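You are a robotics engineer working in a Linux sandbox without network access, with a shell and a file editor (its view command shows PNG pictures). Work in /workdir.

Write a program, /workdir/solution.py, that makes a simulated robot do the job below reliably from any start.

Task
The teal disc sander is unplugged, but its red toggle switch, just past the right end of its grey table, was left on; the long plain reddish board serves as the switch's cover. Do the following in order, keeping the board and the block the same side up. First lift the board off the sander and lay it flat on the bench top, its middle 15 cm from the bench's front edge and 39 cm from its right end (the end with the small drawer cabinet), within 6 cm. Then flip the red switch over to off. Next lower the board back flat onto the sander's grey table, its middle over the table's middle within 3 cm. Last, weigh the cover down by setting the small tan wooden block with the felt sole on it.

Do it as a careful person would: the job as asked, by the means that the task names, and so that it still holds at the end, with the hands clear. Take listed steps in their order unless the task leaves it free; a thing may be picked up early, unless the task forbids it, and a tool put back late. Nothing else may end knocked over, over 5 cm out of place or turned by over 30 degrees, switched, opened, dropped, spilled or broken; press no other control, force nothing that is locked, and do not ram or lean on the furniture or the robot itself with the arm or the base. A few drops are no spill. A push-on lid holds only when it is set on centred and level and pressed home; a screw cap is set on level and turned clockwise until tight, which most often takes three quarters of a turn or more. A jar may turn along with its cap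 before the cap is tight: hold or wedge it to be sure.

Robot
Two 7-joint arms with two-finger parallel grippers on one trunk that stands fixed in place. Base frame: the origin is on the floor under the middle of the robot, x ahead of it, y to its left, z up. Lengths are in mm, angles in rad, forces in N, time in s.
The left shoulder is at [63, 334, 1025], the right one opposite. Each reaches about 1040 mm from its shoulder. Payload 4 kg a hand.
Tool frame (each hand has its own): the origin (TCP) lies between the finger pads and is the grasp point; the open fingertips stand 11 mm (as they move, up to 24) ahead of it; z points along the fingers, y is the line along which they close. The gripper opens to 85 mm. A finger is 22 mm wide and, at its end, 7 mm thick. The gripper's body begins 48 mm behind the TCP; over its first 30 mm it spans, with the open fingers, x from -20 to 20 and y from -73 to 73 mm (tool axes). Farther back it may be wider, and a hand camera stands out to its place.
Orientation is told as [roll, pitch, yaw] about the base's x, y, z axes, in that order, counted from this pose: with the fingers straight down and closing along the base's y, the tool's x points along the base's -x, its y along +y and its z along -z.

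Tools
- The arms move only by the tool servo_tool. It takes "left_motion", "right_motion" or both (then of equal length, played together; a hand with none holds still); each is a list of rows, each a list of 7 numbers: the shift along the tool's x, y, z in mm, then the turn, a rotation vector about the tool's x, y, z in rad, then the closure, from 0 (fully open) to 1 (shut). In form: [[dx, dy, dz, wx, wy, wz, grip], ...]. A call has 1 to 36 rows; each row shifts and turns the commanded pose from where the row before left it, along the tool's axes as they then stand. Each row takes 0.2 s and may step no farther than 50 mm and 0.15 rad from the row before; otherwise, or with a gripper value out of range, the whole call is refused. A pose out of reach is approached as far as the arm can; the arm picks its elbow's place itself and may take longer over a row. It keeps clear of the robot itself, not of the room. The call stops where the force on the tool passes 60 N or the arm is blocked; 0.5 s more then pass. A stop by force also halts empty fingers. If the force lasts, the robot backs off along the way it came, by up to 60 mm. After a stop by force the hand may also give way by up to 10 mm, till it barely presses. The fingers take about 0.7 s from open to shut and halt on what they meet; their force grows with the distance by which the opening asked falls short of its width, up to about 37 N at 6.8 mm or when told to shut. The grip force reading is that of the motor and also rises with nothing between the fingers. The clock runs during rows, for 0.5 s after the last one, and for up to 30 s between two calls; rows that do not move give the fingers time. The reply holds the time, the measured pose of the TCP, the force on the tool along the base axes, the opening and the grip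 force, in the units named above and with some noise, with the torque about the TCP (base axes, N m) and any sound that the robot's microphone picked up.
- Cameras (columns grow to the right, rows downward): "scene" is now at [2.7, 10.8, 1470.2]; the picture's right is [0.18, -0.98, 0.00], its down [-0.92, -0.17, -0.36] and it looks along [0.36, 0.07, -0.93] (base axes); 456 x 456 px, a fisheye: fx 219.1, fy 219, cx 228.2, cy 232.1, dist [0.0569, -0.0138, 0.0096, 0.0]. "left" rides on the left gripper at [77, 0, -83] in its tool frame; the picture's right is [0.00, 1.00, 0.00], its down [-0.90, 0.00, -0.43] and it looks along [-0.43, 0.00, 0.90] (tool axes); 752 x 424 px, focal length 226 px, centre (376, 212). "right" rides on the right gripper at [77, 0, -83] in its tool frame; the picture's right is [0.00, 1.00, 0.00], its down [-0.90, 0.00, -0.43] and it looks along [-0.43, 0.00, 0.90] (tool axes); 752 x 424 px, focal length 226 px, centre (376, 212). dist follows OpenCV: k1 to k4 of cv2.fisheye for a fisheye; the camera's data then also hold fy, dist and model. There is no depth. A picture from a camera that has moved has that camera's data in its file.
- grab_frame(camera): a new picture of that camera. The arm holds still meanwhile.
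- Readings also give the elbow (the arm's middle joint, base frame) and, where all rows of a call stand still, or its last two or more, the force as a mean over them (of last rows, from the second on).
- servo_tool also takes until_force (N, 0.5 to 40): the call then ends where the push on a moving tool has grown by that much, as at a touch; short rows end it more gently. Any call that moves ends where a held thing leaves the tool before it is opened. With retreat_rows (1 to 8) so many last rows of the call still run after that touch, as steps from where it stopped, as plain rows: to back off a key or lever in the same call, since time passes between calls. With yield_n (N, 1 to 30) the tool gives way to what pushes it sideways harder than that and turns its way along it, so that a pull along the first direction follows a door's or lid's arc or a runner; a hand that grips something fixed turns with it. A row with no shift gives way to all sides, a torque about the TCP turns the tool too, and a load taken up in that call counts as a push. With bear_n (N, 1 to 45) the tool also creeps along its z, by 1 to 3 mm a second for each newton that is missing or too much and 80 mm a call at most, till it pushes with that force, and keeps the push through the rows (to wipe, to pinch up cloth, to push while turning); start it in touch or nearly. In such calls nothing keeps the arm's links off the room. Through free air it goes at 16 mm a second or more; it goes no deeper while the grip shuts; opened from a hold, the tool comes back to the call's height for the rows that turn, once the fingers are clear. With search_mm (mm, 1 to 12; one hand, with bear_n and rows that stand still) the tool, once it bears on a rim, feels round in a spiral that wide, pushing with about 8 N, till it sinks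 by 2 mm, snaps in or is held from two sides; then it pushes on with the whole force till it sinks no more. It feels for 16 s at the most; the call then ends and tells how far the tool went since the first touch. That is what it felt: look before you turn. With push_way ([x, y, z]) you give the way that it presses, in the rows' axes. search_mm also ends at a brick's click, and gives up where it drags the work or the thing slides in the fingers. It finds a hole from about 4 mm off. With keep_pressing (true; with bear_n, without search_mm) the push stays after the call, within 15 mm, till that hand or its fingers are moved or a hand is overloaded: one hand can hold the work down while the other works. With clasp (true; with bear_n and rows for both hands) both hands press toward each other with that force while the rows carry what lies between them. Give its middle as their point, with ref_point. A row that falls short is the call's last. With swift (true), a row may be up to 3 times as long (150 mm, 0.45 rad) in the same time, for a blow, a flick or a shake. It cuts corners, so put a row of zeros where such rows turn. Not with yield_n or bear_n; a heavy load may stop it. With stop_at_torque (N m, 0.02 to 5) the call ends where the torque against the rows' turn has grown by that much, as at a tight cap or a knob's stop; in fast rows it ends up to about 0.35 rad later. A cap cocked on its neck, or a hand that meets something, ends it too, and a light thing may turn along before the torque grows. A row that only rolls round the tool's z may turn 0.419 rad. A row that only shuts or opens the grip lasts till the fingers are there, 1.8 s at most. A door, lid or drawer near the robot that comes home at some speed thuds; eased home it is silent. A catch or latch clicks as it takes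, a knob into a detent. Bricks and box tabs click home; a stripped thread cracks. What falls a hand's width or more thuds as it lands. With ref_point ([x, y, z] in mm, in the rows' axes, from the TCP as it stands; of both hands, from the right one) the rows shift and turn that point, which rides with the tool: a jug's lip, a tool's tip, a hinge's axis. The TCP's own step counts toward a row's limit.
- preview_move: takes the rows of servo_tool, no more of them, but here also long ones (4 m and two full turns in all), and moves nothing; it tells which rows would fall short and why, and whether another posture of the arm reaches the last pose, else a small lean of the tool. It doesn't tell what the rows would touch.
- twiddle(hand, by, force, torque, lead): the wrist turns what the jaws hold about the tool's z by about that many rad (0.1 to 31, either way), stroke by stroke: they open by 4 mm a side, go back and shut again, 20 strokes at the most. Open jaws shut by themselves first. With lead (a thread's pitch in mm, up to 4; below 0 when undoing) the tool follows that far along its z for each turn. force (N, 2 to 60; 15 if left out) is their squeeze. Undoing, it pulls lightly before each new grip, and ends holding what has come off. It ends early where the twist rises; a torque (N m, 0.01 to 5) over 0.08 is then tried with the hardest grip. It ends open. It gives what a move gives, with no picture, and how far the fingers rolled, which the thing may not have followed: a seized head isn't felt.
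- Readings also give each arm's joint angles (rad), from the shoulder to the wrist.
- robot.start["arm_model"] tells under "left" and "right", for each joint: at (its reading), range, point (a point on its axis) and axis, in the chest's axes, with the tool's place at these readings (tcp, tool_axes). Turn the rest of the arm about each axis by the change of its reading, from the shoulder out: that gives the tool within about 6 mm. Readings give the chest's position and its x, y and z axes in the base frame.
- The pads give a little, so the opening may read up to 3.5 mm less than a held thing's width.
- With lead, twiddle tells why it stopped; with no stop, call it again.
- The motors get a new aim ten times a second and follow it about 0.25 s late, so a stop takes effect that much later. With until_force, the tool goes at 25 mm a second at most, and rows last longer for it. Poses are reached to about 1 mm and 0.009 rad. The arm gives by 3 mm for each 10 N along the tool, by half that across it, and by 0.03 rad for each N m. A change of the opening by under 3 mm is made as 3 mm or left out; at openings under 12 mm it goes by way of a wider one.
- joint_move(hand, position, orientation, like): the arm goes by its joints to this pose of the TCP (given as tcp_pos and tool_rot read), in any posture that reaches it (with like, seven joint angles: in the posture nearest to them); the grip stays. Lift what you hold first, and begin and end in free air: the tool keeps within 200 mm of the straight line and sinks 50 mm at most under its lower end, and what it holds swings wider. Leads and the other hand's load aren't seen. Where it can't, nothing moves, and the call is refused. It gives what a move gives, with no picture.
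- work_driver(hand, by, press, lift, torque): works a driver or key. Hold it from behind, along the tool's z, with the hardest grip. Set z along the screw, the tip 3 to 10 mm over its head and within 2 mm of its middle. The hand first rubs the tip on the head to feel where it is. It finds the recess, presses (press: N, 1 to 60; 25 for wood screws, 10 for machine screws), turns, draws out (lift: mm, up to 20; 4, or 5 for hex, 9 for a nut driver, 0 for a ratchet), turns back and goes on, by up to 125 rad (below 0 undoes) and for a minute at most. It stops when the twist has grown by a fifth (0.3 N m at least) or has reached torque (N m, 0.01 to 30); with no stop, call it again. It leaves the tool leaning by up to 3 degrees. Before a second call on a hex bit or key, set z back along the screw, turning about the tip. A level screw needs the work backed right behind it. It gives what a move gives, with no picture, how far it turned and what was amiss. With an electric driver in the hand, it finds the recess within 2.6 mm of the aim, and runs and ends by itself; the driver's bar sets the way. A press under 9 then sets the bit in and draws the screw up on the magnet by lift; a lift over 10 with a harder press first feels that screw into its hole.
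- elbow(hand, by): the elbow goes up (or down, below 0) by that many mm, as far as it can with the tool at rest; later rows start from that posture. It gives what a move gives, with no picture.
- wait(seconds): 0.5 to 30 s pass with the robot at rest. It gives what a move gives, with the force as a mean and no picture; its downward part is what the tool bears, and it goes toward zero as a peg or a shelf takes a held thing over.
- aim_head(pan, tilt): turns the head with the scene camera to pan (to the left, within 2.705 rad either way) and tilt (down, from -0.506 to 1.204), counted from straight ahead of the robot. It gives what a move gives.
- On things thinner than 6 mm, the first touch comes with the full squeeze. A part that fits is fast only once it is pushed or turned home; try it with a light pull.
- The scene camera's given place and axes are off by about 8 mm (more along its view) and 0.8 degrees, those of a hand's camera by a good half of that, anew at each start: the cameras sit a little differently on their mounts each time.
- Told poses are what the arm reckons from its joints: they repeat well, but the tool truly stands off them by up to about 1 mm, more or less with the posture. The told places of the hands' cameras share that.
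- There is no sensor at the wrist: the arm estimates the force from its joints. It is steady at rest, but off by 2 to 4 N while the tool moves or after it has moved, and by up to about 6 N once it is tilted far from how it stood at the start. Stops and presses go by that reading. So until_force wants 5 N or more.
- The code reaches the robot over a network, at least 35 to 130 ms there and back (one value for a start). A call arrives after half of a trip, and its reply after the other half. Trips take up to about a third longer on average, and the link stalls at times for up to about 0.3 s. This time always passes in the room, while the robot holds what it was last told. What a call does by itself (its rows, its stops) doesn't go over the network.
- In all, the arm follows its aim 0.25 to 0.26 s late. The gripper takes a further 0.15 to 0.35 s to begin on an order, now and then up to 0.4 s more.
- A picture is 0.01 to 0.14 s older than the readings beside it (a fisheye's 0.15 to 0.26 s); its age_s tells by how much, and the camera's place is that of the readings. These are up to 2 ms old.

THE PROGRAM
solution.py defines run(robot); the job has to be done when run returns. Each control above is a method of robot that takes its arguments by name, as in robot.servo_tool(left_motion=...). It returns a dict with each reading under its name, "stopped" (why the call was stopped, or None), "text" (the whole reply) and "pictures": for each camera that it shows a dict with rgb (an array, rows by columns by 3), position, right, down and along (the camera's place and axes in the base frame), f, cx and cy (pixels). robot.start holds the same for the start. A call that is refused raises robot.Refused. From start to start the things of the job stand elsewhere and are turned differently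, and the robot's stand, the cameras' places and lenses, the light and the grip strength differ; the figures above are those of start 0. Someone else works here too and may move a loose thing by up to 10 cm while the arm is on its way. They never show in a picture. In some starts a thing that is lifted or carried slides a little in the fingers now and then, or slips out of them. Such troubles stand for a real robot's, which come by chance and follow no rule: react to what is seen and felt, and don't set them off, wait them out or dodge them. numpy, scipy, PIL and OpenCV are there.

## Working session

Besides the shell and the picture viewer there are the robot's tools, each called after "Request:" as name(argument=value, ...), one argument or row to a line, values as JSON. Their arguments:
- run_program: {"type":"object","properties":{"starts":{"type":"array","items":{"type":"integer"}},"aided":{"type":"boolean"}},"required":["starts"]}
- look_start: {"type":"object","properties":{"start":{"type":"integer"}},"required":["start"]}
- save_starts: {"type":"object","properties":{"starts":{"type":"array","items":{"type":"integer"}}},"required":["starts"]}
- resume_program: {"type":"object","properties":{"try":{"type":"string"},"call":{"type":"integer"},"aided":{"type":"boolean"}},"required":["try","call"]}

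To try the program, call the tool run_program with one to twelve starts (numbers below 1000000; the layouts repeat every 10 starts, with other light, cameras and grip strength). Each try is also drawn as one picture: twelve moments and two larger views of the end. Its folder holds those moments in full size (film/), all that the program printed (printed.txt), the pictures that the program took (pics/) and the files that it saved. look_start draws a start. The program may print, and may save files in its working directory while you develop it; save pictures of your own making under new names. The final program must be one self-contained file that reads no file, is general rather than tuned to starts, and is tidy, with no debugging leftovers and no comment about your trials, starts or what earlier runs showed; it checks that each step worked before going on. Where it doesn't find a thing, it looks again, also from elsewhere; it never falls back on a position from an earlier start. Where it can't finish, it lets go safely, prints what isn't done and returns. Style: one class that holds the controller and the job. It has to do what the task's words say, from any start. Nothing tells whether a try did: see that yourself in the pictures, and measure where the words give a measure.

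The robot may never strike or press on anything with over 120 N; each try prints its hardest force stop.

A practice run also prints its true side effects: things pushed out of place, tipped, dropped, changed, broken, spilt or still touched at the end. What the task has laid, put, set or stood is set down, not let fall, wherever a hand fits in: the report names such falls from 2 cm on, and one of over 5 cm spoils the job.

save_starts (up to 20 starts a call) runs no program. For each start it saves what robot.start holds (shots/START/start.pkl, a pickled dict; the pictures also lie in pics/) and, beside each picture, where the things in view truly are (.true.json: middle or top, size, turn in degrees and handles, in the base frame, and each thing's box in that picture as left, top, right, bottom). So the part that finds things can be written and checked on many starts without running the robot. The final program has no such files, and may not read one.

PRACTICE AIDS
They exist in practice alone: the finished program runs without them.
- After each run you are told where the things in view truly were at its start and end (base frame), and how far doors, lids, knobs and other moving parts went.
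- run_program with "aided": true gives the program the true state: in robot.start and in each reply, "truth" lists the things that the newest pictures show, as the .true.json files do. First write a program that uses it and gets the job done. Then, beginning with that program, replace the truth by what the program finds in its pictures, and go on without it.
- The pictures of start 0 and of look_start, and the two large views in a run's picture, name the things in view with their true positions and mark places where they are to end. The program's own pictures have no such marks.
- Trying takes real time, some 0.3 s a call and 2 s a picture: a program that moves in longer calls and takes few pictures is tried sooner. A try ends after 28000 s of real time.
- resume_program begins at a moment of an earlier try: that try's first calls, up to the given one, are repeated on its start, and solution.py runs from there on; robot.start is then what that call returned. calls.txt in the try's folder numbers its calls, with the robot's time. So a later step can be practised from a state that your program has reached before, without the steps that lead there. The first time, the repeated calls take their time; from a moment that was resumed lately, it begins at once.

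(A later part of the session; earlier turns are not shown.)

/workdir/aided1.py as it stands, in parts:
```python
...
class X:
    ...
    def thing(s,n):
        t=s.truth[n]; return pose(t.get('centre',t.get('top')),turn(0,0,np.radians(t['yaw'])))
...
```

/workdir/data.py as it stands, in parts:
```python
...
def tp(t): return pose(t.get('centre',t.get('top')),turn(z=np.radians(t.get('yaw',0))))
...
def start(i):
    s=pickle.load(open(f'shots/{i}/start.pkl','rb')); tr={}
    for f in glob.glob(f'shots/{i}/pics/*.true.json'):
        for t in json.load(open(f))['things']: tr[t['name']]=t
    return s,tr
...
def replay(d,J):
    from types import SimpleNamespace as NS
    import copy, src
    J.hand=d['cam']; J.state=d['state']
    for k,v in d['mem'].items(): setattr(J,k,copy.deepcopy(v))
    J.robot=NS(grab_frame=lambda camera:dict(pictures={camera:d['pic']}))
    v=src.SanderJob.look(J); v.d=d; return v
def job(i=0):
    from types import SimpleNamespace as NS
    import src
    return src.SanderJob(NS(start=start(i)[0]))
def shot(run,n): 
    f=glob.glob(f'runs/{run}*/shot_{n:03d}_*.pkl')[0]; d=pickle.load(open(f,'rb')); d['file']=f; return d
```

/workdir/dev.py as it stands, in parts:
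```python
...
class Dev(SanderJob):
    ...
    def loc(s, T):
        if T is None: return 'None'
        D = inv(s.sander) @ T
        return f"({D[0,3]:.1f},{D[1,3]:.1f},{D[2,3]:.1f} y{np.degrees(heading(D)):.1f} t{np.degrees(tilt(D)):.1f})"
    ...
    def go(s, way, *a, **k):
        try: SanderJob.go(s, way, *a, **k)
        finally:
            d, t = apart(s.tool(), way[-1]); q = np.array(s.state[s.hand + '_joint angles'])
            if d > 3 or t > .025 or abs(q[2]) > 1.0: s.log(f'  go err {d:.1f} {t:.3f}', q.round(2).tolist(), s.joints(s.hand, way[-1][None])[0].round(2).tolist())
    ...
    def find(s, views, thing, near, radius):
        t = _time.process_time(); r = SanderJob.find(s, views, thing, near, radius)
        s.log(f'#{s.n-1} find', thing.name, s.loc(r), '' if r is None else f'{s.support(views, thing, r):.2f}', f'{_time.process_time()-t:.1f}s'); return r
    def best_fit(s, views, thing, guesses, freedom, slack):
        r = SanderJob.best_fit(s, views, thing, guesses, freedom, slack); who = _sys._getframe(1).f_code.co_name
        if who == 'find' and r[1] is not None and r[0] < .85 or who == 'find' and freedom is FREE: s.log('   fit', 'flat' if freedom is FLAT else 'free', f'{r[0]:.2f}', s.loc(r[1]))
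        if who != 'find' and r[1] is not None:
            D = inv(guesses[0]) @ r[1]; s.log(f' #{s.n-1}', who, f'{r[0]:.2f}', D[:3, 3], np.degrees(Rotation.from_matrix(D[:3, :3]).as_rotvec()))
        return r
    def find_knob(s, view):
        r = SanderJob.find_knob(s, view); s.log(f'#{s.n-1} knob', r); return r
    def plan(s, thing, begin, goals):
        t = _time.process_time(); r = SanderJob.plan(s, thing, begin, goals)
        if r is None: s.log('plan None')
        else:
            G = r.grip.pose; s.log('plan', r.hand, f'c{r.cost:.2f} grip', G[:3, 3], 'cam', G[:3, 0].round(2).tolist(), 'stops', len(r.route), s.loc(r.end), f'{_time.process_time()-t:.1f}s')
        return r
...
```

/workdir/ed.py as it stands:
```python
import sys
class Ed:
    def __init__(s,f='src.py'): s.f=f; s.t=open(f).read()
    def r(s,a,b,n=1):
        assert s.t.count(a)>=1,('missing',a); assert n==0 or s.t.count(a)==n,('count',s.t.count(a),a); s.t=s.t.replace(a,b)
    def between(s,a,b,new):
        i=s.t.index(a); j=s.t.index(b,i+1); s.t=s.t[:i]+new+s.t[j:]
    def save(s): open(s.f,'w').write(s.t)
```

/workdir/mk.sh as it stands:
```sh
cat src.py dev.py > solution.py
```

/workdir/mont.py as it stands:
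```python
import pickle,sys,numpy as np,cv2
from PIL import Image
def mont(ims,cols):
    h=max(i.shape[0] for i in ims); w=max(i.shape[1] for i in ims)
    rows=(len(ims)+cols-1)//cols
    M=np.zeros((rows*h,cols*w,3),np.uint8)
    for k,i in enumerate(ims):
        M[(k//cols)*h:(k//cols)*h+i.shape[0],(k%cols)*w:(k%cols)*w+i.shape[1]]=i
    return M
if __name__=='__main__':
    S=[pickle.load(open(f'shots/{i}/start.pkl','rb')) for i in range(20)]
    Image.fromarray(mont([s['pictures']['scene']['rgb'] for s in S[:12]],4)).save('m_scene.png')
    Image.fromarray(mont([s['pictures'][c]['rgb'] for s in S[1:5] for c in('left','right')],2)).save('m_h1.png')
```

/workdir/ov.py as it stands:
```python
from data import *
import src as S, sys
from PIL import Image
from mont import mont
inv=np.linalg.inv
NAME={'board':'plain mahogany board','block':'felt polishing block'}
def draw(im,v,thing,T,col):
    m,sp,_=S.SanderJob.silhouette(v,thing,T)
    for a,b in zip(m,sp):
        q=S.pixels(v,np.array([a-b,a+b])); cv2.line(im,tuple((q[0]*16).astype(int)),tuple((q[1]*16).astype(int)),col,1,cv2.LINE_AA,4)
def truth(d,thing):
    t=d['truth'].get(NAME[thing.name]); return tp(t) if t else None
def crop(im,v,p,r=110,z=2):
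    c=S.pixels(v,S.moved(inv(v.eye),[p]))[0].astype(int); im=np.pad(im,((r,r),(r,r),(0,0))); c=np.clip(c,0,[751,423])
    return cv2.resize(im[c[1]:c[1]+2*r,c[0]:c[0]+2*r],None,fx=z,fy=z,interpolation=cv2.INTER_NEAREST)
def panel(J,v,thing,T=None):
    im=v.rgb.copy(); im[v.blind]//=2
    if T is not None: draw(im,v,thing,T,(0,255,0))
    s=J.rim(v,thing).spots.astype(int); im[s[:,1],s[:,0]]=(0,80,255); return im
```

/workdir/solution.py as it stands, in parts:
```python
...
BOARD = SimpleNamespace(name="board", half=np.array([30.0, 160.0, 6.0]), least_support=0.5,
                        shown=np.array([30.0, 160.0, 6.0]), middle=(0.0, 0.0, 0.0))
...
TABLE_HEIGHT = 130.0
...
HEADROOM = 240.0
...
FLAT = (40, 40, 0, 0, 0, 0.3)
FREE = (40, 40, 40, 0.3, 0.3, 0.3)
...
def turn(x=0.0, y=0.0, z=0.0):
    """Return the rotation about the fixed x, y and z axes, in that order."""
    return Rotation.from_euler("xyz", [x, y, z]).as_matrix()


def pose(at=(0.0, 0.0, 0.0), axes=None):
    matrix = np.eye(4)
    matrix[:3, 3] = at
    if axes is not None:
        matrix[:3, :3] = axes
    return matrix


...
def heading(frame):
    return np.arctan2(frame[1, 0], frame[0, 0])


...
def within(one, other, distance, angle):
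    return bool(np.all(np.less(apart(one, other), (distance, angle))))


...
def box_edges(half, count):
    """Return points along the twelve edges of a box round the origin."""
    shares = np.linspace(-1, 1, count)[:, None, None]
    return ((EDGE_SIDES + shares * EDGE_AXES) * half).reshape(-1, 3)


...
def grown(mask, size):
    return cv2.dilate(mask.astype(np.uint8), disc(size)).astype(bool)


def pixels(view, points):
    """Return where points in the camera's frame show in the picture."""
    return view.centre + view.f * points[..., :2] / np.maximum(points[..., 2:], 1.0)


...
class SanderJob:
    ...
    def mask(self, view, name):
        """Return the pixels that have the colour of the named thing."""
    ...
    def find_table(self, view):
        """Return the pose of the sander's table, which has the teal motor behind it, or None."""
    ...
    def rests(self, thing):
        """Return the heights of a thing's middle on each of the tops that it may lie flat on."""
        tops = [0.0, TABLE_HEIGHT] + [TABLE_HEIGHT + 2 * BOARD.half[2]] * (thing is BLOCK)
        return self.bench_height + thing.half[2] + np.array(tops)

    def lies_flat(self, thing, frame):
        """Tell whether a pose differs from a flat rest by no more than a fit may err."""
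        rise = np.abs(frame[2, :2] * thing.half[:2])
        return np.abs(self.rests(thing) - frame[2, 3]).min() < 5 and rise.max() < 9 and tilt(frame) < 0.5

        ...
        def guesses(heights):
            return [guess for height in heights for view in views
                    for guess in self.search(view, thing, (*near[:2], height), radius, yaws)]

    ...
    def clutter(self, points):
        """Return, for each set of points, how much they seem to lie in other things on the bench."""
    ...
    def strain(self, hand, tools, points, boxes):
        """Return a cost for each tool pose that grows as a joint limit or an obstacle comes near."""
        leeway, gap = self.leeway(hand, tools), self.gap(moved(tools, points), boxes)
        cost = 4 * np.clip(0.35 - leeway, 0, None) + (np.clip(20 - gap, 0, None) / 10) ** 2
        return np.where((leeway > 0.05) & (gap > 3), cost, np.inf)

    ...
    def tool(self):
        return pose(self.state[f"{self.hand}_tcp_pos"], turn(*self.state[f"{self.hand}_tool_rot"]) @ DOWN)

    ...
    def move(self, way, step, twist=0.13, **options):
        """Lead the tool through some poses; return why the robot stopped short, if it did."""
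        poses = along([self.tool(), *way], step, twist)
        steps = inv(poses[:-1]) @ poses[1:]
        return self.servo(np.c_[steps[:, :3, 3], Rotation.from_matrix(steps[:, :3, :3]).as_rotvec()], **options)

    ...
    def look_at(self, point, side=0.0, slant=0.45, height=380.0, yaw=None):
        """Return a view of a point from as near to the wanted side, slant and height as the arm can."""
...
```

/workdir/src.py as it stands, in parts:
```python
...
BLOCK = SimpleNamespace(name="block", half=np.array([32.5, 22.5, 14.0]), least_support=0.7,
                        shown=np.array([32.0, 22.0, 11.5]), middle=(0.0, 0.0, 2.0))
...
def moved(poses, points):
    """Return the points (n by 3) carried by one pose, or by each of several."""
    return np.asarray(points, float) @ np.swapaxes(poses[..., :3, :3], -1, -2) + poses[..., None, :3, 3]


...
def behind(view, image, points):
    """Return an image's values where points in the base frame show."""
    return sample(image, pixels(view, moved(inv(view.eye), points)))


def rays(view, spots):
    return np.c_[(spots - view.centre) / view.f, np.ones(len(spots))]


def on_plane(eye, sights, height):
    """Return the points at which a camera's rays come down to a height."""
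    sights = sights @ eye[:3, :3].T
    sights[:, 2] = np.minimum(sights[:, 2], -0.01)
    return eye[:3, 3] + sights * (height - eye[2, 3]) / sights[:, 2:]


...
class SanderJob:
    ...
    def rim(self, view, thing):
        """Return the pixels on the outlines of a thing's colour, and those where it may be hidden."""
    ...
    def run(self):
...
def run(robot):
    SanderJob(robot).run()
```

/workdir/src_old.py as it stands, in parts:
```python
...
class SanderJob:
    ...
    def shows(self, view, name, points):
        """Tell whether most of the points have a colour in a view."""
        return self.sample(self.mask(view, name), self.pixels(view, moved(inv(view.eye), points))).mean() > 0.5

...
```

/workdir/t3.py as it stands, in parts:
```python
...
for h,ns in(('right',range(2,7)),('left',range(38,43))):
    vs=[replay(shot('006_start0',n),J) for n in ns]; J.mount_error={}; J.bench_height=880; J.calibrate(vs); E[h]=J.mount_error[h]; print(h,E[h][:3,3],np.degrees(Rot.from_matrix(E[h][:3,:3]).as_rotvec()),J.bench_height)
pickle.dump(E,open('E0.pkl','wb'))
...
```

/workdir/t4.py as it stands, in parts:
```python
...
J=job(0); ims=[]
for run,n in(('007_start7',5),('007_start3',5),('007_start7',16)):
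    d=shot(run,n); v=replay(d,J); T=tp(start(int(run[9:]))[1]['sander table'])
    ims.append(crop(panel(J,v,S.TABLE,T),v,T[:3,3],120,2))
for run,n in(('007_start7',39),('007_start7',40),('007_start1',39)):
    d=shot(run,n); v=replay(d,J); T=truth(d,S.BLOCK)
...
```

View /workdir/v.png

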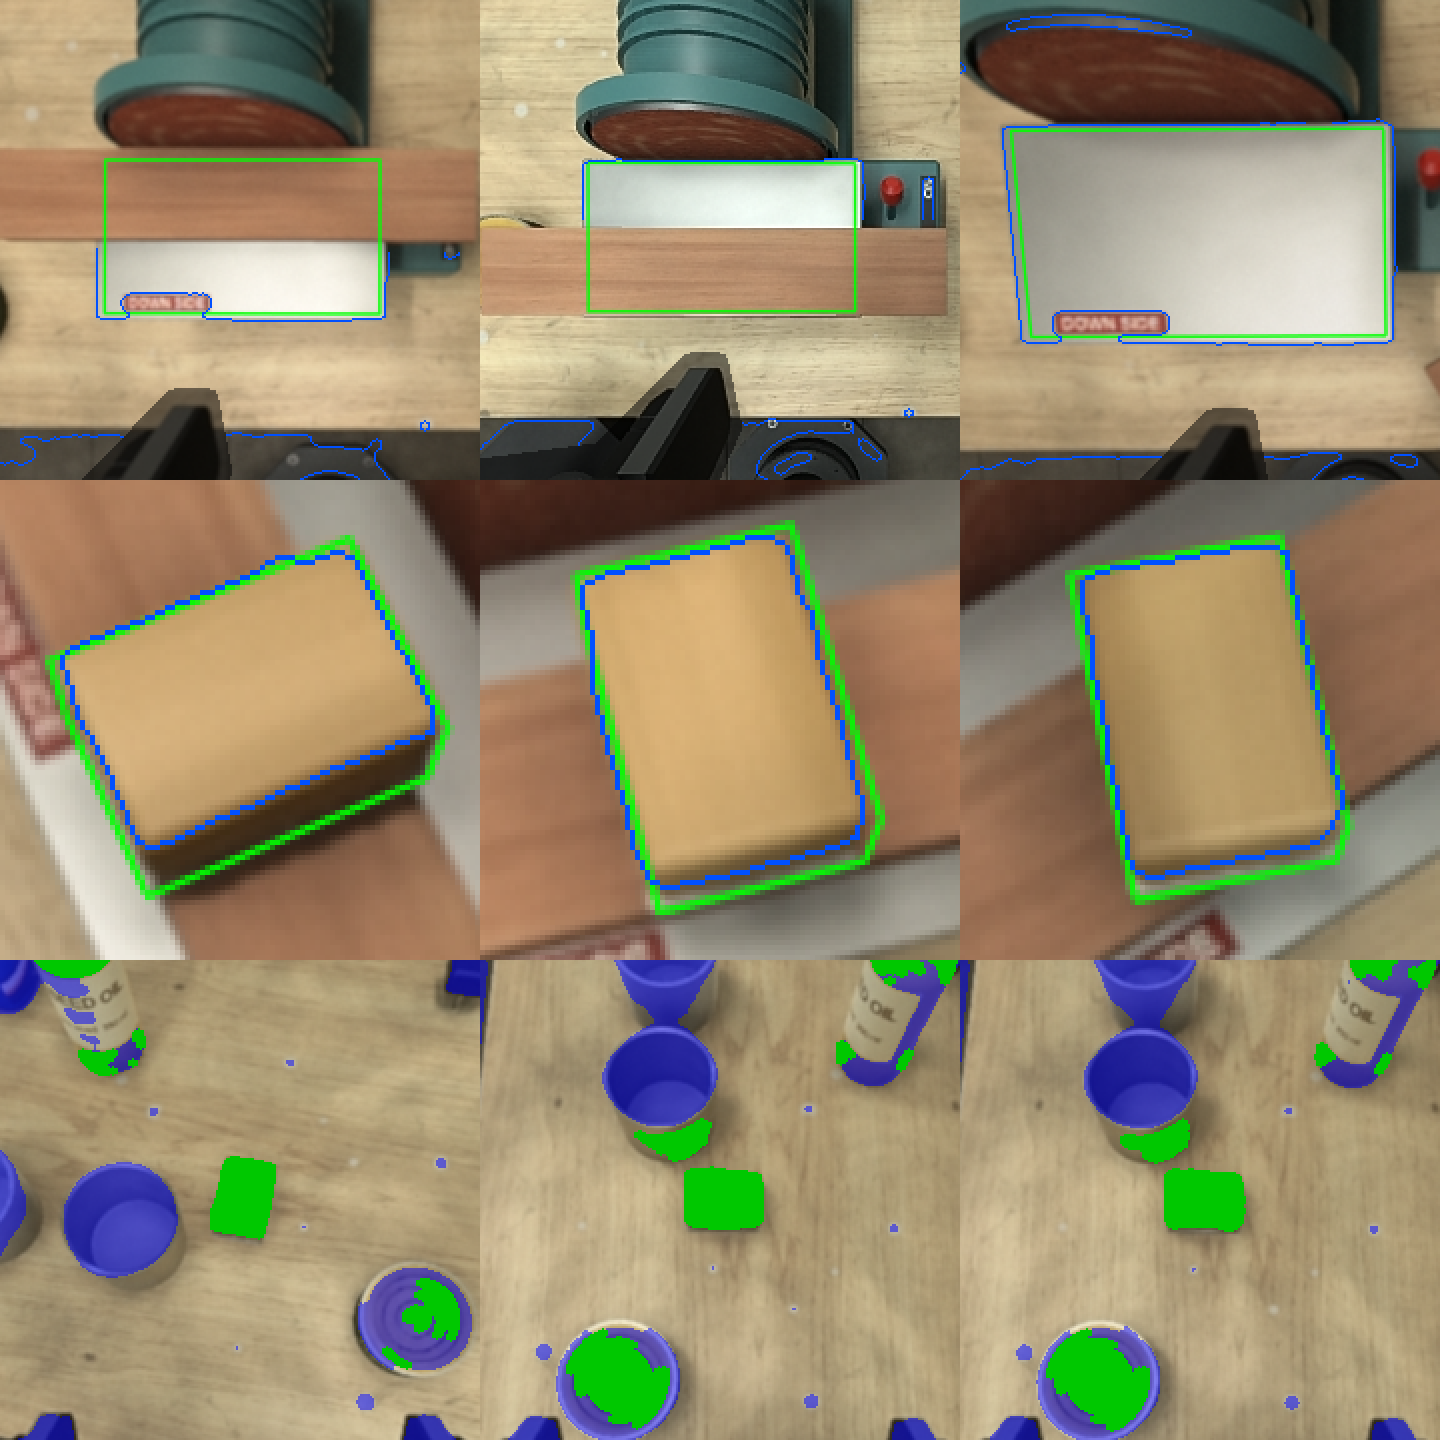

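```bash
cd /workdir && cat > t5.py <<'E'
from ov import *
np.set_printoptions(precision=2,suppress=True,linewidth=200)
J=job(0)
for run,n in(('007_start7',16),('007_start3',16),('007_start1',16),('007_start1',17),('007_start7',17),('007_start3',17)):
    d=shot(run,n); v=replay(d,J); T=tp(start(int(run[9:]))[1]['sander table'])
    p=S.moved(inv(T),S.on_plane(v.eye,S.rays(v,J.rim(v,S.TABLE).spots),1010))
    print(run,n,[round(np.median(p[(np.abs(p[:,a]-c)<8)&(np.abs(p[:,1-a])<w),a]),1) for a,c,w in((0,-53,85),(0,56,85),(1,-98,40),(1,98,40))])
# block face colours
for run,n in(('007_start7',39),('007_start7',40),('007_start1',38),('007_start3',34),('007_start3',35),('007_start1',28),('007_start1',29),('007_start7',32),('007_start7',33),('007_start3',27),('007_start3',28),('007_start7',34),('006_start0',47),('006_start0',57)):
    d=shot(run,n); v=replay(d,J); T=truth(d,S.BLOCK); o=''
    e=(inv(T)@v.eye)[:3,3]
    for a,sg in((2,1),(0,1),(0,-1),(1,1),(1,-1)):
        if sg*e[a]<S.BLOCK.half[a]+.15*np.linalg.norm(e): continue
        P=np.random.uniform(-.5,.5,(100,3))*S.BLOCK.shown; P[:,a]=sg*S.BLOCK.shown[a]; P=S.moved(T,P+(0,0,2))
        o+=f" {'xyz'[a]}{np.array([S.behind(v,c,P).mean() for c in(v.red,v.yellow,v.light)])}"
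    print(run,n,round(T[2,3]),o)
E
python3 t5.py
```

```text
007_start7 16 [np.float64(-53.5), np.float64(58.5), np.float64(-100.6), np.float64(99.9)]
007_start3 16 [np.float64(-53.9), np.float64(57.7), np.float64(-100.5), np.float64(99.3)]
007_start1 16 [np.float64(-53.3), np.float64(58.8), np.float64(-101.9), np.float64(98.3)]
007_start1 17 [np.float64(-53.6), np.float64(59.0), np.float64(-101.4), np.float64(98.8)]
007_start7 17 [np.float64(-54.1), np.float64(58.7), np.float64(-100.4), np.float64(99.8)]
007_start3 17 [np.float64(-54.0), np.float64(57.3), np.float64(-100.2), np.float64(99.4)]
007_start7 39 1036  z[0.05 0.07 0.05] y[ 0.19  0.18 -1.27]
007_start7 40 1036  z[ 0.06  0.11 -0.02] x[ 0.01  0.05 -0.74]
007_start1 38 1036  z[0.05 0.08 0.03] y[ 0.11  0.17 -0.97]
007_start3 34 1036  z[ 0.05  0.09 -0.  ] x[ 0.05  0.12 -0.79]
007_start3 35 1036  z[0.07 0.12 0.01] y[ 0.14  0.17 -0.67]
007_start1 28 894  z[ 0.06  0.12 -0.06] x[ 0.04  0.04 -0.48]
007_start1 29 894  z[ 0.06  0.13 -0.05] y[ 0.12  0.2  -0.73]
007_start7 32 894  z[ 0.04  0.08 -0.03] x[ 0.06  0.15 -0.82]
007_start7 33 894  z[ 0.06  0.12 -0.03] y[ 0.05  0.07 -0.62]
007_start3 27 894  z[ 0.06  0.13 -0.02] x[ 0.11  0.22 -0.67] y[ 0.08  0.15 -0.58]
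007_start3 28 894  z[ 0.04  0.07 -0.02] y[ 0.03  0.05 -0.52]
007_start7 34 894  z[ 0.04  0.07 -0.19]
006_start0 47 894  z[ 0.06  0.15 -0.64] y[ 0.13  0.29 -1.09]
006_start0 57 1036  z[ 0.03  0.02 -0.02]
```

```bash
cd /workdir && python3 - <<'E'
from ed import Ed
e=Ed()
e.r("""half=np.array([53.0, 95.0, 0.0]), least_support=0.4,
                        shown=np.array([53.0, 95.0, 2.0]), middle=(3.0, 0.0, -2.0))""","""half=np.array([56.0, 100.0, 0.0]), least_support=0.5,
                        shown=np.array([56.0, 100.0, 1.0]), middle=(2.0, 0.0, -1.0))""")
e.r("((-52, -97, -130), (58, 97, 0))","((-54, -100, -130), (58, 100, 0))")
e.r("shown=np.array([32.0, 22.0, 11.5]), middle=(0.0, 0.0, 2.0))","shown=np.array([31.6, 21.6, 11.0]), middle=(0.0, 0.0, 2.2))")
e.r("""                mask = ((red + yellow - bench > 0.07) & (red > 0) & (red < 0.14)
                        & (yellow > 0.3 * red) & (yellow < 0.3) & (light > -2.6))""",
"""                mask = ((red + yellow - bench > 0.07) & (red > 0) & (red < 0.25) & (light > -2.6)
                        & (yellow > np.maximum(0.3 * red, 1.5 * red - 0.15)) & (yellow < 0.13 + 2 * red))""")
e.between("    def clutter(self, points):","    def strain(",'''    def clutter(self, points):
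        """Return, for each set of points, a cost for seeming to lie in the other things on the bench."""
        hits, sightings = np.zeros(points.shape[:-1]), 0.3
        for view in self.recent_views:
            if "other" not in view.masks:
                known = (self.mask(view, "bench") | self.mask(view, "board")).astype(np.uint8)
                if BLOCK.name in self.seen:
                    paint(known, view, moved(inv(view.eye) @ self.seen[BLOCK.name], box_edges(BLOCK.half, 2)))
                view.masks["other"] = grown(~grown(known, 9), 19) & ~view.blind
            hits = hits + behind(view, view.masks["other"], points)
            sightings = sightings + behind(view, ~view.blind, points)
        x, y, z = np.moveaxis(moved(inv(self.sander), points), -1, 0)
        front = (inv(self.sander) @ self.corner)[0, 3]
        exposed = (x > front) & (np.abs(y) > 175) & (z < HEADROOM - TABLE_HEIGHT)
        return np.sqrt(1 + 2 * (exposed * (hits / sightings) ** 4).sum(axis=-1)) - 1

''')
e.r('''def sample(image''','''def paint(image, view, points):
    """Fill the part of an image in which a convex body, given in the camera's frame, shows."""
    cv2.fillConvexPoly(image, cv2.convexHull(pixels(view, points).astype(np.int32)), 1)


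def sample(image''')
e.r("cv2.fillConvexPoly(blind, cv2.convexHull(pixels(view, moved(mount, part)).astype(np.int32)), 1)","paint(blind, view, moved(mount, part))")
e.r("3 * self.clutter(resting)","0.3 * self.clutter(resting)")
e.r("12 * self.clutter(moved(tools, points))","self.clutter(moved(tools, points))")
e.r("6 * self.clutter(moved(tools[::2], points)).max()","0.3 * self.clutter(moved(tools[::2], points)).max()")
e.r("""        self.go([tool], 5, until_force=8)
""","""        self.move([tool], 5, until_force=8)
        if not within(self.tool(), tool, 2 + thing.half[2] / 3, 0.05):
            raise RuntimeError(f"the fingers met something on their way to the {thing.name}")
""")
e.between("        flat_support, flat = self.best_fit(views, thing, guesses(self.rests(thing)), FLAT, 8)","    # ------------------------------------------------------ reach",
'''        flat_support, flat = self.best_fit(views, thing, guesses(self.rests(thing)), FLAT, 8)
        if flat_support > 0.85 or thing is BLOCK and flat_support > 0.5 and norm(flat[:3, 3] - near) < 12:
            return flat
        leans = (-0.5, -0.2, 0.2, 0.5) if thing is BOARD else (0.0,)
        askew = [guess @ pose(axes=turn(x=lean))
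                 for guess in guesses(self.bench_height + np.array([45, 90])) for lean in leans]
        _, loose = self.best_fit(views, thing, askew, FREE, 30)
        askew = [frame for frame in (flat, loose) if frame is not None]
        support, loose = self.best_fit(views, thing, askew, FREE, 12)
        if support > max(flat_support + 0.1, thing.least_support) and not self.lies_flat(thing, loose):
            return loose
        return flat if flat_support > thing.least_support else None

''')
e.r("""            knob = self.find_knob(self.look_at(spot, side, slant=0.15, yaw=heading(self.sander)))
""","""            view = self.look_at(spot, side, slant=0.15, yaw=heading(self.sander))
            table = self.find_table(view)
            if table is not None:
                self.sander = table
            knob = self.find_knob(view)
""")
e.save()
e=Ed('dev.py')
e.r("if who == 'find' and r[1] is not None and r[0] < .85 or who == 'find' and freedom is FREE:","if who == 'find' and r[1] is not None and (freedom is FLAT and r[0] < .85 or freedom is FREE and slack < 20):")
e.r("        if who != 'find' and r[1] is not None:","        if who != 'find' and r[1] is not None and (r[0] < .7 or not within(guesses[0], r[1], 4, .04)) and who != 'find_table':")
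e.r("if r or snd: s.log","if r and 'as much as' not in r or snd or r and _sys._getframe(2).f_code.co_name != 'set_down': s.log")
e.r("(r or '')[:50]","(r or '')[:80]")
e.r("def run(robot):\n    Dev(robot).run()","""def run(robot):
    import builtins, io, contextlib
    buf = io.StringIO()
    try:
        with contextlib.redirect_stdout(buf): Dev(robot).run()
    finally:
        open('log.txt', 'w').write(buf.getvalue())
        L = buf.getvalue().split('\\n')
        print('\\n'.join(l[:110] for l in L if l[:3] in ('Try', 'Not', 'The')))""")
e.save()
E
sh mk.sh
cat > t6.py <<'E'
from ov import *
import solution as D
def plan_at(run,ns,thing,goals):
    J=job(0); vs=[replay(shot(run,n),J) for n in ns]; J.recent_views=vs
    J.__class__=type('X',(S.SanderJob,),dict(loc=D.Dev.loc))
    T=J.find(vs[-2:],thing,J.seen.get(thing.name,truth(vs[-1].d,thing))[:3,3],400); J.seen[thing.name]=T
    p=J.plan(thing,T,goals(J)); print(run,J.loc(T),p.hand,round(p.cost,2),p.grip.pose[:3,3].round(1),p.grip.pose[:3,0].round(2),J.loc(p.end))
wb=lambda J:[(abs(y)/80,J.seen['board']@pose((0,y,20),turn(z=yaw))) for y in (0,40,-40) for yaw in np.arange(16)*np.pi/8]
plan_at('007_start1',range(24,30),S.BLOCK,wb)
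plan_at('007_start7',range(28,34),S.BLOCK,wb)
plan_at('007_start3',range(25,29),S.BLOCK,wb)
cv=lambda J:[(0.,J.sander@pose((-2,0,6),turn(z=y))) for y in (0,np.pi)]
for r in('007_start1','007_start3','007_start7'): plan_at(r,range(14,20),S.BOARD,cv)
E
python3 t6.py
```

```text
007_start1 (79.8,412.4,-116.0 y176.7 t0.0) right 2.24 [ 0.   3.  11.3] [ 0.   1.  -0.3] (-0.3,-3.8,26.0 y112.6 t0.0)
007_start7 (-115.0,431.4,-116.0 y120.7 t0.0) left 1.57 [ 4.1  0.  15.3] [-1.   0.   0.3] (-2.1,-4.2,26.0 y157.5 t0.0)
007_start3 (-26.0,388.5,-116.0 y99.3 t0.0) left 2.08 [-4.1  0.  15.3] [-1.   0.  -0.3] (-0.9,-1.0,26.0 y22.4 t0.0)
007_start1 (-4.0,-264.5,-124.0 y45.5 t0.0) right 2.41 [   0.  -118.    14.7] [-0. -1.  0.] (-2.0,-0.0,6.0 y-0.0 t0.0)
007_start3 (-15.3,-265.3,-124.0 y89.9 t0.0) left 3.91 [  0.  118.   14.7] [-0. -1.  0.] (-2.0,-0.0,6.0 y-0.0 t0.0)
007_start7 (-29.3,-275.7,-124.0 y30.4 t0.0) right 3.35 [   0.  -108.    14.7] [-0.  1.  0.] (-2.0,0.0,6.0 y0.0 t0.0)
```

Request:
run_program(
  starts=[20,22,24,25,26,28,29,37],
  aided=true,
)

```text
start 20: the program ran to its end; ended at 384 s after 165 calls; force stops 0; side effects: none; picture: runs/008_start20/film.png
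truly, at the start (base frame, mm): plain mahogany board middle [558.0, -53.0, 1016.0], turned 0.0 degrees; sander table top [590.0, -50.0, 1010.0], turned 0.0 degrees; felt polishing block middle [744.0, 300.0, 894.0], turned -60.0 degrees; sanding disc middle [654.0, -50.0, 1015.0], turned to 0.0 degrees (shut 0.0, open 360.0); wax tin middle [580.0, 204.0, 895.0], turned -90.0 degrees
truly, at the end (base frame, mm): plain mahogany board middle [587.0, -53.0, 1016.0], turned 0.0 degrees; sander switch middle [608.0, -172.0, 966.0], turned to -24.0 degrees (shut -24.0, open 24.0); sander table top [590.0, -50.0, 1010.0], turned 0.0 degrees; felt polishing block middle [588.0, -54.0, 1036.0], turned -179.0 degrees; oil pot middle [610.0, 444.0, 910.0], turned 0.0 degrees; wood offcut middle [533.0, -576.0, 891.0], turned -122.0 degrees
truly, parts that move: sanding disc turns from 0 (shut) to 360 (open) degrees: 0 at the start, 0 to 0 on the way, 0 at the end; sander switch turns from -24 (shut) to 24 (open) degrees: 24 at the start, -24 to 24 on the way, -24 at the end; top left small parts cabinet drawer slides from 0 (shut) to 125 (open) mm: 0 at the start, 0 to 0 on the way, 0 at the end; middle second small parts cabinet drawer slides from 0 (shut) to 125 (open) mm: 0 at the start, 0 to 0 on the way, 0 at the end; right side bench drawer slides from 0 (shut) to 385 (open) mm: 0 at the start, 0 to 0 on the way, 0 at the end; middle left small parts cabinet drawer slides from 0 (shut) to 125 (open) mm: 0 at the start, 0 to 0 on the way, 0 at the end; bottom left small parts cabinet drawer slides from 0 (shut) to 125 (open) mm: 0 at the start, 0 to 0 on the way, 0 at the end; bottom second small parts cabinet drawer slides from 0 (shut) to 125 (open) mm: 0 at the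 start, 0 to 0 on the way, 0 at the end
Trying again: the left arm was stopped: stopped in row 7 (left hand): the held thing left the tool; the comman
The job is done.

start 22: the program ran to its end; ended at 370 s after 156 calls; force stops 0; side effects: none; picture: runs/008_start22/film.png
truly, at the start (base frame, mm): plain mahogany board middle [359.0, -495.0, 1016.0], turned -45.0 degrees; sander table top [347.0, -488.0, 1010.0], turned -45.0 degrees; felt polishing block middle [462.0, -184.0, 894.0], turned -178.0 degrees; sanding disc middle [392.0, -533.0, 1015.0], turned to 0.0 degrees (shut 0.0, open 360.0); wax tin middle [531.0, -289.0, 895.0], turned -135.0 degrees
truly, at the end (base frame, mm): plain mahogany board middle [344.0, -487.0, 1016.0], turned -45.0 degrees; sander table top [347.0, -488.0, 1010.0], turned -45.0 degrees; felt polishing block middle [347.0, -488.0, 1036.0], turned 135.0 degrees; sanding disc middle [392.0, -533.0, 1015.0], turned to 0.0 degrees (shut 0.0, open 360.0); wax tin middle [531.0, -289.0, 895.0], turned -135.0 degrees
truly, parts that move: sanding disc turns from 0 (shut) to 360 (open) degrees: 0 at the start, 0 to 0 on the way, 0 at the end; right side bench drawer slides from 0 (shut) to 385 (open) mm: 0 at the start, 0 to 0 on the way, 0 at the end; top left small parts cabinet drawer slides from 0 (shut) to 125 (open) mm: 0 at the start, 0 to 0 on the way, 0 at the end; middle left small parts cabinet drawer slides from 0 (shut) to 125 (open) mm: 0 at the start, 0 to 0 on the way, 0 at the end; bottom left small parts cabinet drawer slides from 0 (shut) to 125 (open) mm: 0 at the start, 0 to 0 on the way, 0 at the end; middle second small parts cabinet drawer slides from 0 (shut) to 125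 (open) mm: 0 at the start, 0 to 0 on the way, 0 at the end; top second small parts cabinet drawer slides from 0 (shut) to 125 (open) mm: 0 at the start, 0 to 0 on the way, 0 at the end; bottom second small parts cabinet drawer slides from 0 (shut) to 125 (open) mm: 0 at the start, 0 to 0 on the way, 0 at the end
Trying again: the board is not where it was
The job is done.

start 24: the program ran to its end; ended at 337 s after 148 calls; force stops 0; side effects: none; picture: runs/008_start24/film.png
truly, at the start (base frame, mm): plain mahogany board middle [660.0, -49.0, 1016.0], turned 0.0 degrees; sander switch middle [682.0, -172.0, 966.0], turned to 24.0 degrees (shut -24.0, open 24.0); sander table top [640.0, -50.0, 1010.0], turned 0.0 degrees; felt polishing block middle [678.0, 368.0, 894.0], turned -175.0 degrees; sanding disc middle [704.0, -50.0, 1015.0], turned to 0.0 degrees (shut 0.0, open 360.0); wax tin middle [630.0, 225.0, 895.0], turned -90.0 degrees
truly, at the end (base frame, mm): plain mahogany board middle [636.0, -53.0, 1016.0], turned 0.0 degrees; sander switch middle [658.0, -172.0, 966.0], turned to -24.0 degrees (shut -24.0, open 24.0); sander table top [640.0, -50.0, 1010.0], turned 0.0 degrees; felt polishing block middle [637.0, -53.0, 1036.0], turned 158.0 degrees
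truly, parts that move: sander switch turns from -24 (shut) to 24 (open) degrees: 24 at the start, -24 to 24 on the way, -24 at the end; sanding disc turns from 0 (shut) to 360 (open) degrees: 0 at the start, 0 to 0 on the way, 0 at the end; top second small parts cabinet drawer slides from 0 (shut) to 125 (open) mm: 0 at the start, 0 to 0 on the way, 0 at the end; top left small parts cabinet drawer slides from 0 (shut) to 125 (open) mm: 0 at the start, 0 to 0 on the way, 0 at the end; right side bench drawer slides from 0 (shut) to 385 (open) mm: 0 at the start, 0 to 0 on the way, 0 at the end; middle second small parts cabinet drawer slides from 0 (shut) to 125 (open) mm: 0 at the start, 0 to 0 on the way, 0 at the end; middle left small parts cabinet drawer slides from 0 (shut) to 125 (open) mm: 0 at the start, 0 to 0 on the way, 0 at the end; bottom left small parts cabinet drawer slides from 0 (shut) to 125 (open) mm: 0 at the start, 0 to 0 on the way, 0 at the end
Trying again: the block is not where it was
Trying again: the left arm fell short of its goal
The job is done.

start 25: the program ran to its end; ended at 300 s after 139 calls; force stops 0; side effects: none; picture: runs/008_start25/film.png
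truly, at the start (base frame, mm): plain mahogany board middle [596.0, -4.0, 1016.0], turned 0.0 degrees; sander switch middle [632.0, -122.0, 966.0], turned to 24.0 degrees (shut -24.0, open 24.0); sander table top [590.0, 0.0, 1010.0], turned 0.0 degrees; felt polishing block middle [705.0, 306.0, 894.0], turned 34.0 degrees; sanding disc middle [654.0, 0.0, 1015.0], turned to 0.0 degrees (shut 0.0, open 360.0); wax tin middle [580.0, 274.0, 895.0], turned -90.0 degrees
truly, at the end (base frame, mm): plain mahogany board middle [587.0, 0.0, 1016.0], turned 0.0 degrees; side bench top top [738.0, 80.0, 880.0], turned -90.0 degrees; sander table top [590.0, 0.0, 1010.0], turned 0.0 degrees; felt polishing block middle [585.0, 0.0, 1036.0], turned 23.0 degrees; wood offcut middle [533.0, -526.0, 891.0], turned -122.0 degrees; wax tin middle [580.0, 274.0, 895.0], turned -90.0 degrees; wood offcut middle [520.0, -570.0, 891.0], turned -82.0 degrees
truly, parts that move: sander switch turns from -24 (shut) to 24 (open) degrees: 24 at the start, -24 to 24 on the way, -24 at the end; sanding disc turns from 0 (shut) to 360 (open) degrees: 0 at the start, 0 to 0 on the way, 0 at the end; top second small parts cabinet drawer slides from 0 (shut) to 125 (open) mm: 0 at the start, 0 to 0 on the way, 0 at the end; top left small parts cabinet drawer slides from 0 (shut) to 125 (open) mm: 0 at the start, 0 to 0 on the way, 0 at the end; middle second small parts cabinet drawer slides from 0 (shut) to 125 (open) mm: 0 at the start, 0 to 0 on the way, 0 at the end; middle third small parts cabinet drawer slides from 0 (shut) to 125 (open) mm: 0 at the start, 0 to 0 on the way, 0 at the end; right side bench drawer slides from 0 (shut) to 385 (open) mm: 0 at the start, 0 to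 0 on the way, 0 at the end; middle left small parts cabinet drawer slides from 0 (shut) to 125 (open) mm: 0 at the start, 0 to 0 on the way, 0 at the end
The job is done.

start 26: the program ran to its end; ended at 334 s after 137 calls; force stops 0; side effects: none; picture: runs/008_start26/film.png
truly, at the start (base frame, mm): plain mahogany board middle [496.0, 349.0, 1016.0], turned 45.0 degrees; side bench top top [536.0, 508.0, 880.0], turned -45.0 degrees; sander switch middle [604.0, 290.0, 966.0], turned to 24.0 degrees (shut -24.0, open 24.0); sander table top [488.0, 346.0, 1010.0], turned 45.0 degrees; felt polishing block middle [384.0, 675.0, 894.0], turned -103.0 degrees; sanding disc middle [534.0, 392.0, 1015.0], turned to 0.0 degrees (shut 0.0, open 360.0); wax tin middle [289.0, 532.0, 895.0], turned -45.0 degrees; disc sander cord middle [613.0, 667.0, 911.0]; disc sander plug middle [538.0, 750.0, 901.0], turned 45.0 degrees
truly, at the end (base frame, mm): plain mahogany board middle [487.0, 344.0, 1016.0], turned 45.0 degrees; side bench top top [536.0, 508.0, 880.0], turned -45.0 degrees; sander switch middle [587.0, 273.0, 966.0], turned to -24.0 degrees (shut -24.0, open 24.0); sander table top [488.0, 346.0, 1010.0], turned 45.0 degrees; felt polishing block middle [488.0, 344.0, 1036.0], turned -135.0 degrees; sanding disc middle [534.0, 392.0, 1015.0], turned to 0.0 degrees (shut 0.0, open 360.0); wax tin middle [289.0, 532.0, 895.0], turned -45.0 degrees
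truly, parts that move: sander switch turns from -24 (shut) to 24 (open) degrees: 24 at the start, -24 to 24 on the way, -24 at the end; sanding disc turns from 0 (shut) to 360 (open) degrees: 0 at the start, 0 to 0 on the way, 0 at the end; right side bench drawer slides from 0 (shut) to 385 (open) mm: 0 at the start, 0 to 0 on the way, 0 at the end; top left small parts cabinet drawer slides from 0 (shut) to 125 (open) mm: 0 at the start, 0 to 0 on the way, 0 at the end; middle left small parts cabinet drawer slides from 0 (shut) to 125 (open) mm: 0 at the start, 0 to 0 on the way, 0 at the end; top second small parts cabinet drawer slides from 0 (shut) to 125 (open) mm: 0 at the start, 0 to 0 on the way, 0 at the end; middle second small parts cabinet drawer slides from 0 (shut) to 125 (open) mm: 0 at the start, 0 to 0 on the way, 0 at the end; bottom left small parts cabinet drawer slides from 0 (shut) to 125 (open) mm: 0 at the start, 0 to 0 on the way, 0 at the end
The job is done.

start 28: the program ran to its end; ended at 318 s after 137 calls; force stops 0; side effects: none; picture: runs/008_start28/film.png
truly, at the start (base frame, mm): plain mahogany board middle [332.0, -541.0, 1016.0], turned -45.0 degrees; side bench top top [473.0, -571.0, 880.0], turned -135.0 degrees; sander table top [311.0, -523.0, 1010.0], turned -45.0 degrees; felt polishing block middle [719.0, -400.0, 894.0], turned -123.0 degrees; sanding disc middle [357.0, -569.0, 1015.0], turned to 0.0 degrees (shut 0.0, open 360.0); wax tin middle [492.0, -329.0, 895.0], turned -135.0 degrees; oil pot middle [682.0, -180.0, 910.0], turned -45.0 degrees
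truly, at the end (base frame, mm): plain mahogany board middle [307.0, -525.0, 1016.0], turned -45.0 degrees; side bench top top [473.0, -571.0, 880.0], turned -135.0 degrees; sander table top [311.0, -523.0, 1010.0], turned -45.0 degrees; felt polishing block middle [307.0, -523.0, 1036.0], turned -157.0 degrees; sanding disc middle [357.0, -569.0, 1015.0], turned to 0.0 degrees (shut 0.0, open 360.0); wax tin middle [492.0, -329.0, 895.0], turned -135.0 degrees
truly, parts that move: sanding disc turns from 0 (shut) to 360 (open) degrees: 0 at the start, 0 to 0 on the way, 0 at the end; right side bench drawer slides from 0 (shut) to 385 (open) mm: 0 at the start, 0 to 0 on the way, 0 at the end; top second small parts cabinet drawer slides from 0 (shut) to 125 (open) mm: 0 at the start, 0 to 0 on the way, 0 at the end; middle second small parts cabinet drawer slides from 0 (shut) to 125 (open) mm: 0 at the start, 0 to 0 on the way, 0 at the end; bottom left small parts cabinet drawer slides from 0 (shut) to 125 (open) mm: 0 at the start, 0 to 0 on the way, 0 at the end; middle third small parts cabinet drawer slides from 0 (shut) to 125 (open) mm: 0 at the start, 0 to 0 on the way, 0 at the end; top third small parts cabinet drawer slides from 0 (shut) to 125 (open) mm: 0 at the start, 0 to 0 on the way, 0 at the end; bottom third small parts cabinet drawer slides from 0 (shut) to 125 (open) mm: 0 at the start, 0 to 0 on the way, 0 at the end
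The job is done.

start 29: the program ran to its end; ended at 302 s after 133 calls; force stops 0; side effects: none; picture: runs/008_start29/film.png
truly, at the start (base frame, mm): plain mahogany board middle [668.0, -102.0, 1016.0], turned 0.0 degrees; side bench top top [788.0, -20.0, 880.0], turned -90.0 degrees; sander switch middle [682.0, -222.0, 966.0], turned to 24.0 degrees (shut -24.0, open 24.0); sander table top [640.0, -100.0, 1010.0], turned 0.0 degrees; felt polishing block middle [725.0, 181.0, 894.0], turned 58.0 degrees; wax tin middle [630.0, 138.0, 895.0], turned -90.0 degrees; sanding disc middle [704.0, -100.0, 1015.0], turned to 0.0 degrees (shut 0.0, open 360.0)
truly, at the end (base frame, mm): plain mahogany board middle [638.0, -100.0, 1016.0], turned 0.0 degrees; sander table top [640.0, -100.0, 1010.0], turned 0.0 degrees; felt polishing block middle [639.0, -61.0, 1036.0], turned 67.0 degrees
truly, parts that move: sander switch turns from -24 (shut) to 24 (open) degrees: 24 at the start, -24 to 24 on the way, -24 at the end; sanding disc turns from 0 (shut) to 360 (open) degrees: 0 at the start, 0 to 0 on the way, 0 at the end; right side bench drawer slides from 0 (shut) to 385 (open) mm: 0 at the start, 0 to 0 on the way, 0 at the end; top second small parts cabinet drawer slides from 0 (shut) to 125 (open) mm: 0 at the start, 0 to 0 on the way, 0 at the end; top left small parts cabinet drawer slides from 0 (shut) to 125 (open) mm: 0 at the start, 0 to 0 on the way, 0 at the end; middle left small parts cabinet drawer slides from 0 (shut) to 125 (open) mm: 0 at the start, 0 to 0 on the way, 0 at the end; bottom left small parts cabinet drawer slides from 0 (shut) to 125 (open) mm: 0 at the start, 0 to 0 on the way, 0 at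 the end; middle second small parts cabinet drawer slides from 0 (shut) to 125 (open) mm: 0 at the start, 0 to 0 on the way, 0 at the end
The job is done.

start 37: the program ran to its end; ended at 350 s after 145 calls; force stops 0; side effects: none; picture: runs/008_start37/film.png
truly, at the start (base frame, mm): plain mahogany board middle [668.0, -50.0, 1016.0], turned 0.0 degrees; side bench top top [788.0, 30.0, 880.0], turned -90.0 degrees; sander switch middle [682.0, -172.0, 966.0], turned to 24.0 degrees (shut -24.0, open 24.0); sander table top [640.0, -50.0, 1010.0], turned 0.0 degrees; felt polishing block middle [518.0, 386.0, 894.0], turned -58.0 degrees; wax tin middle [591.0, 260.0, 895.0], turned -90.0 degrees; sanding disc middle [704.0, -50.0, 1015.0], turned to 0.0 degrees (shut 0.0, open 360.0)
truly, at the end (base frame, mm): plain mahogany board middle [637.0, -51.0, 1016.0], turned 0.0 degrees; sander switch middle [658.0, -172.0, 966.0], turned to -24.0 degrees (shut -24.0, open 24.0); sander table top [640.0, -50.0, 1010.0], turned 0.0 degrees; felt polishing block middle [638.0, -49.0, 1036.0], turned -23.0 degrees; wax tin middle [591.0, 260.0, 895.0], turned -90.0 degrees
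truly, parts that move: sander switch turns from -24 (shut) to 24 (open) degrees: 24 at the start, -24 to 24 on the way, -24 at the end; sanding disc turns from 0 (shut) to 360 (open) degrees: 0 at the start, 0 to 0 on the way, 0 at the end; top left small parts cabinet drawer slides from 0 (shut) to 125 (open) mm: 0 at the start, 0 to 0 on the way, 0 at the end; right side bench drawer slides from 0 (shut) to 385 (open) mm: 0 at the start, 0 to 0 on the way, 0 at the end; middle second small parts cabinet drawer slides from 0 (shut) to 125 (open) mm: 0 at the start, 0 to 0 on the way, 0 at the end; middle left small parts cabinet drawer slides from 0 (shut) to 125 (open) mm: 0 at the start, 0 to 0 on the way, 0 at the end; bottom left small parts cabinet drawer slides from 0 (shut) to 125 (open) mm: 0 at the start, 0 to 0 on the way, 0 at the end; bottom second small parts cabinet drawer slides from 0 (shut) to 125 (open) mm: 0 at the start, 0 to 0 on the way, 0 at the end
The job is done.
```

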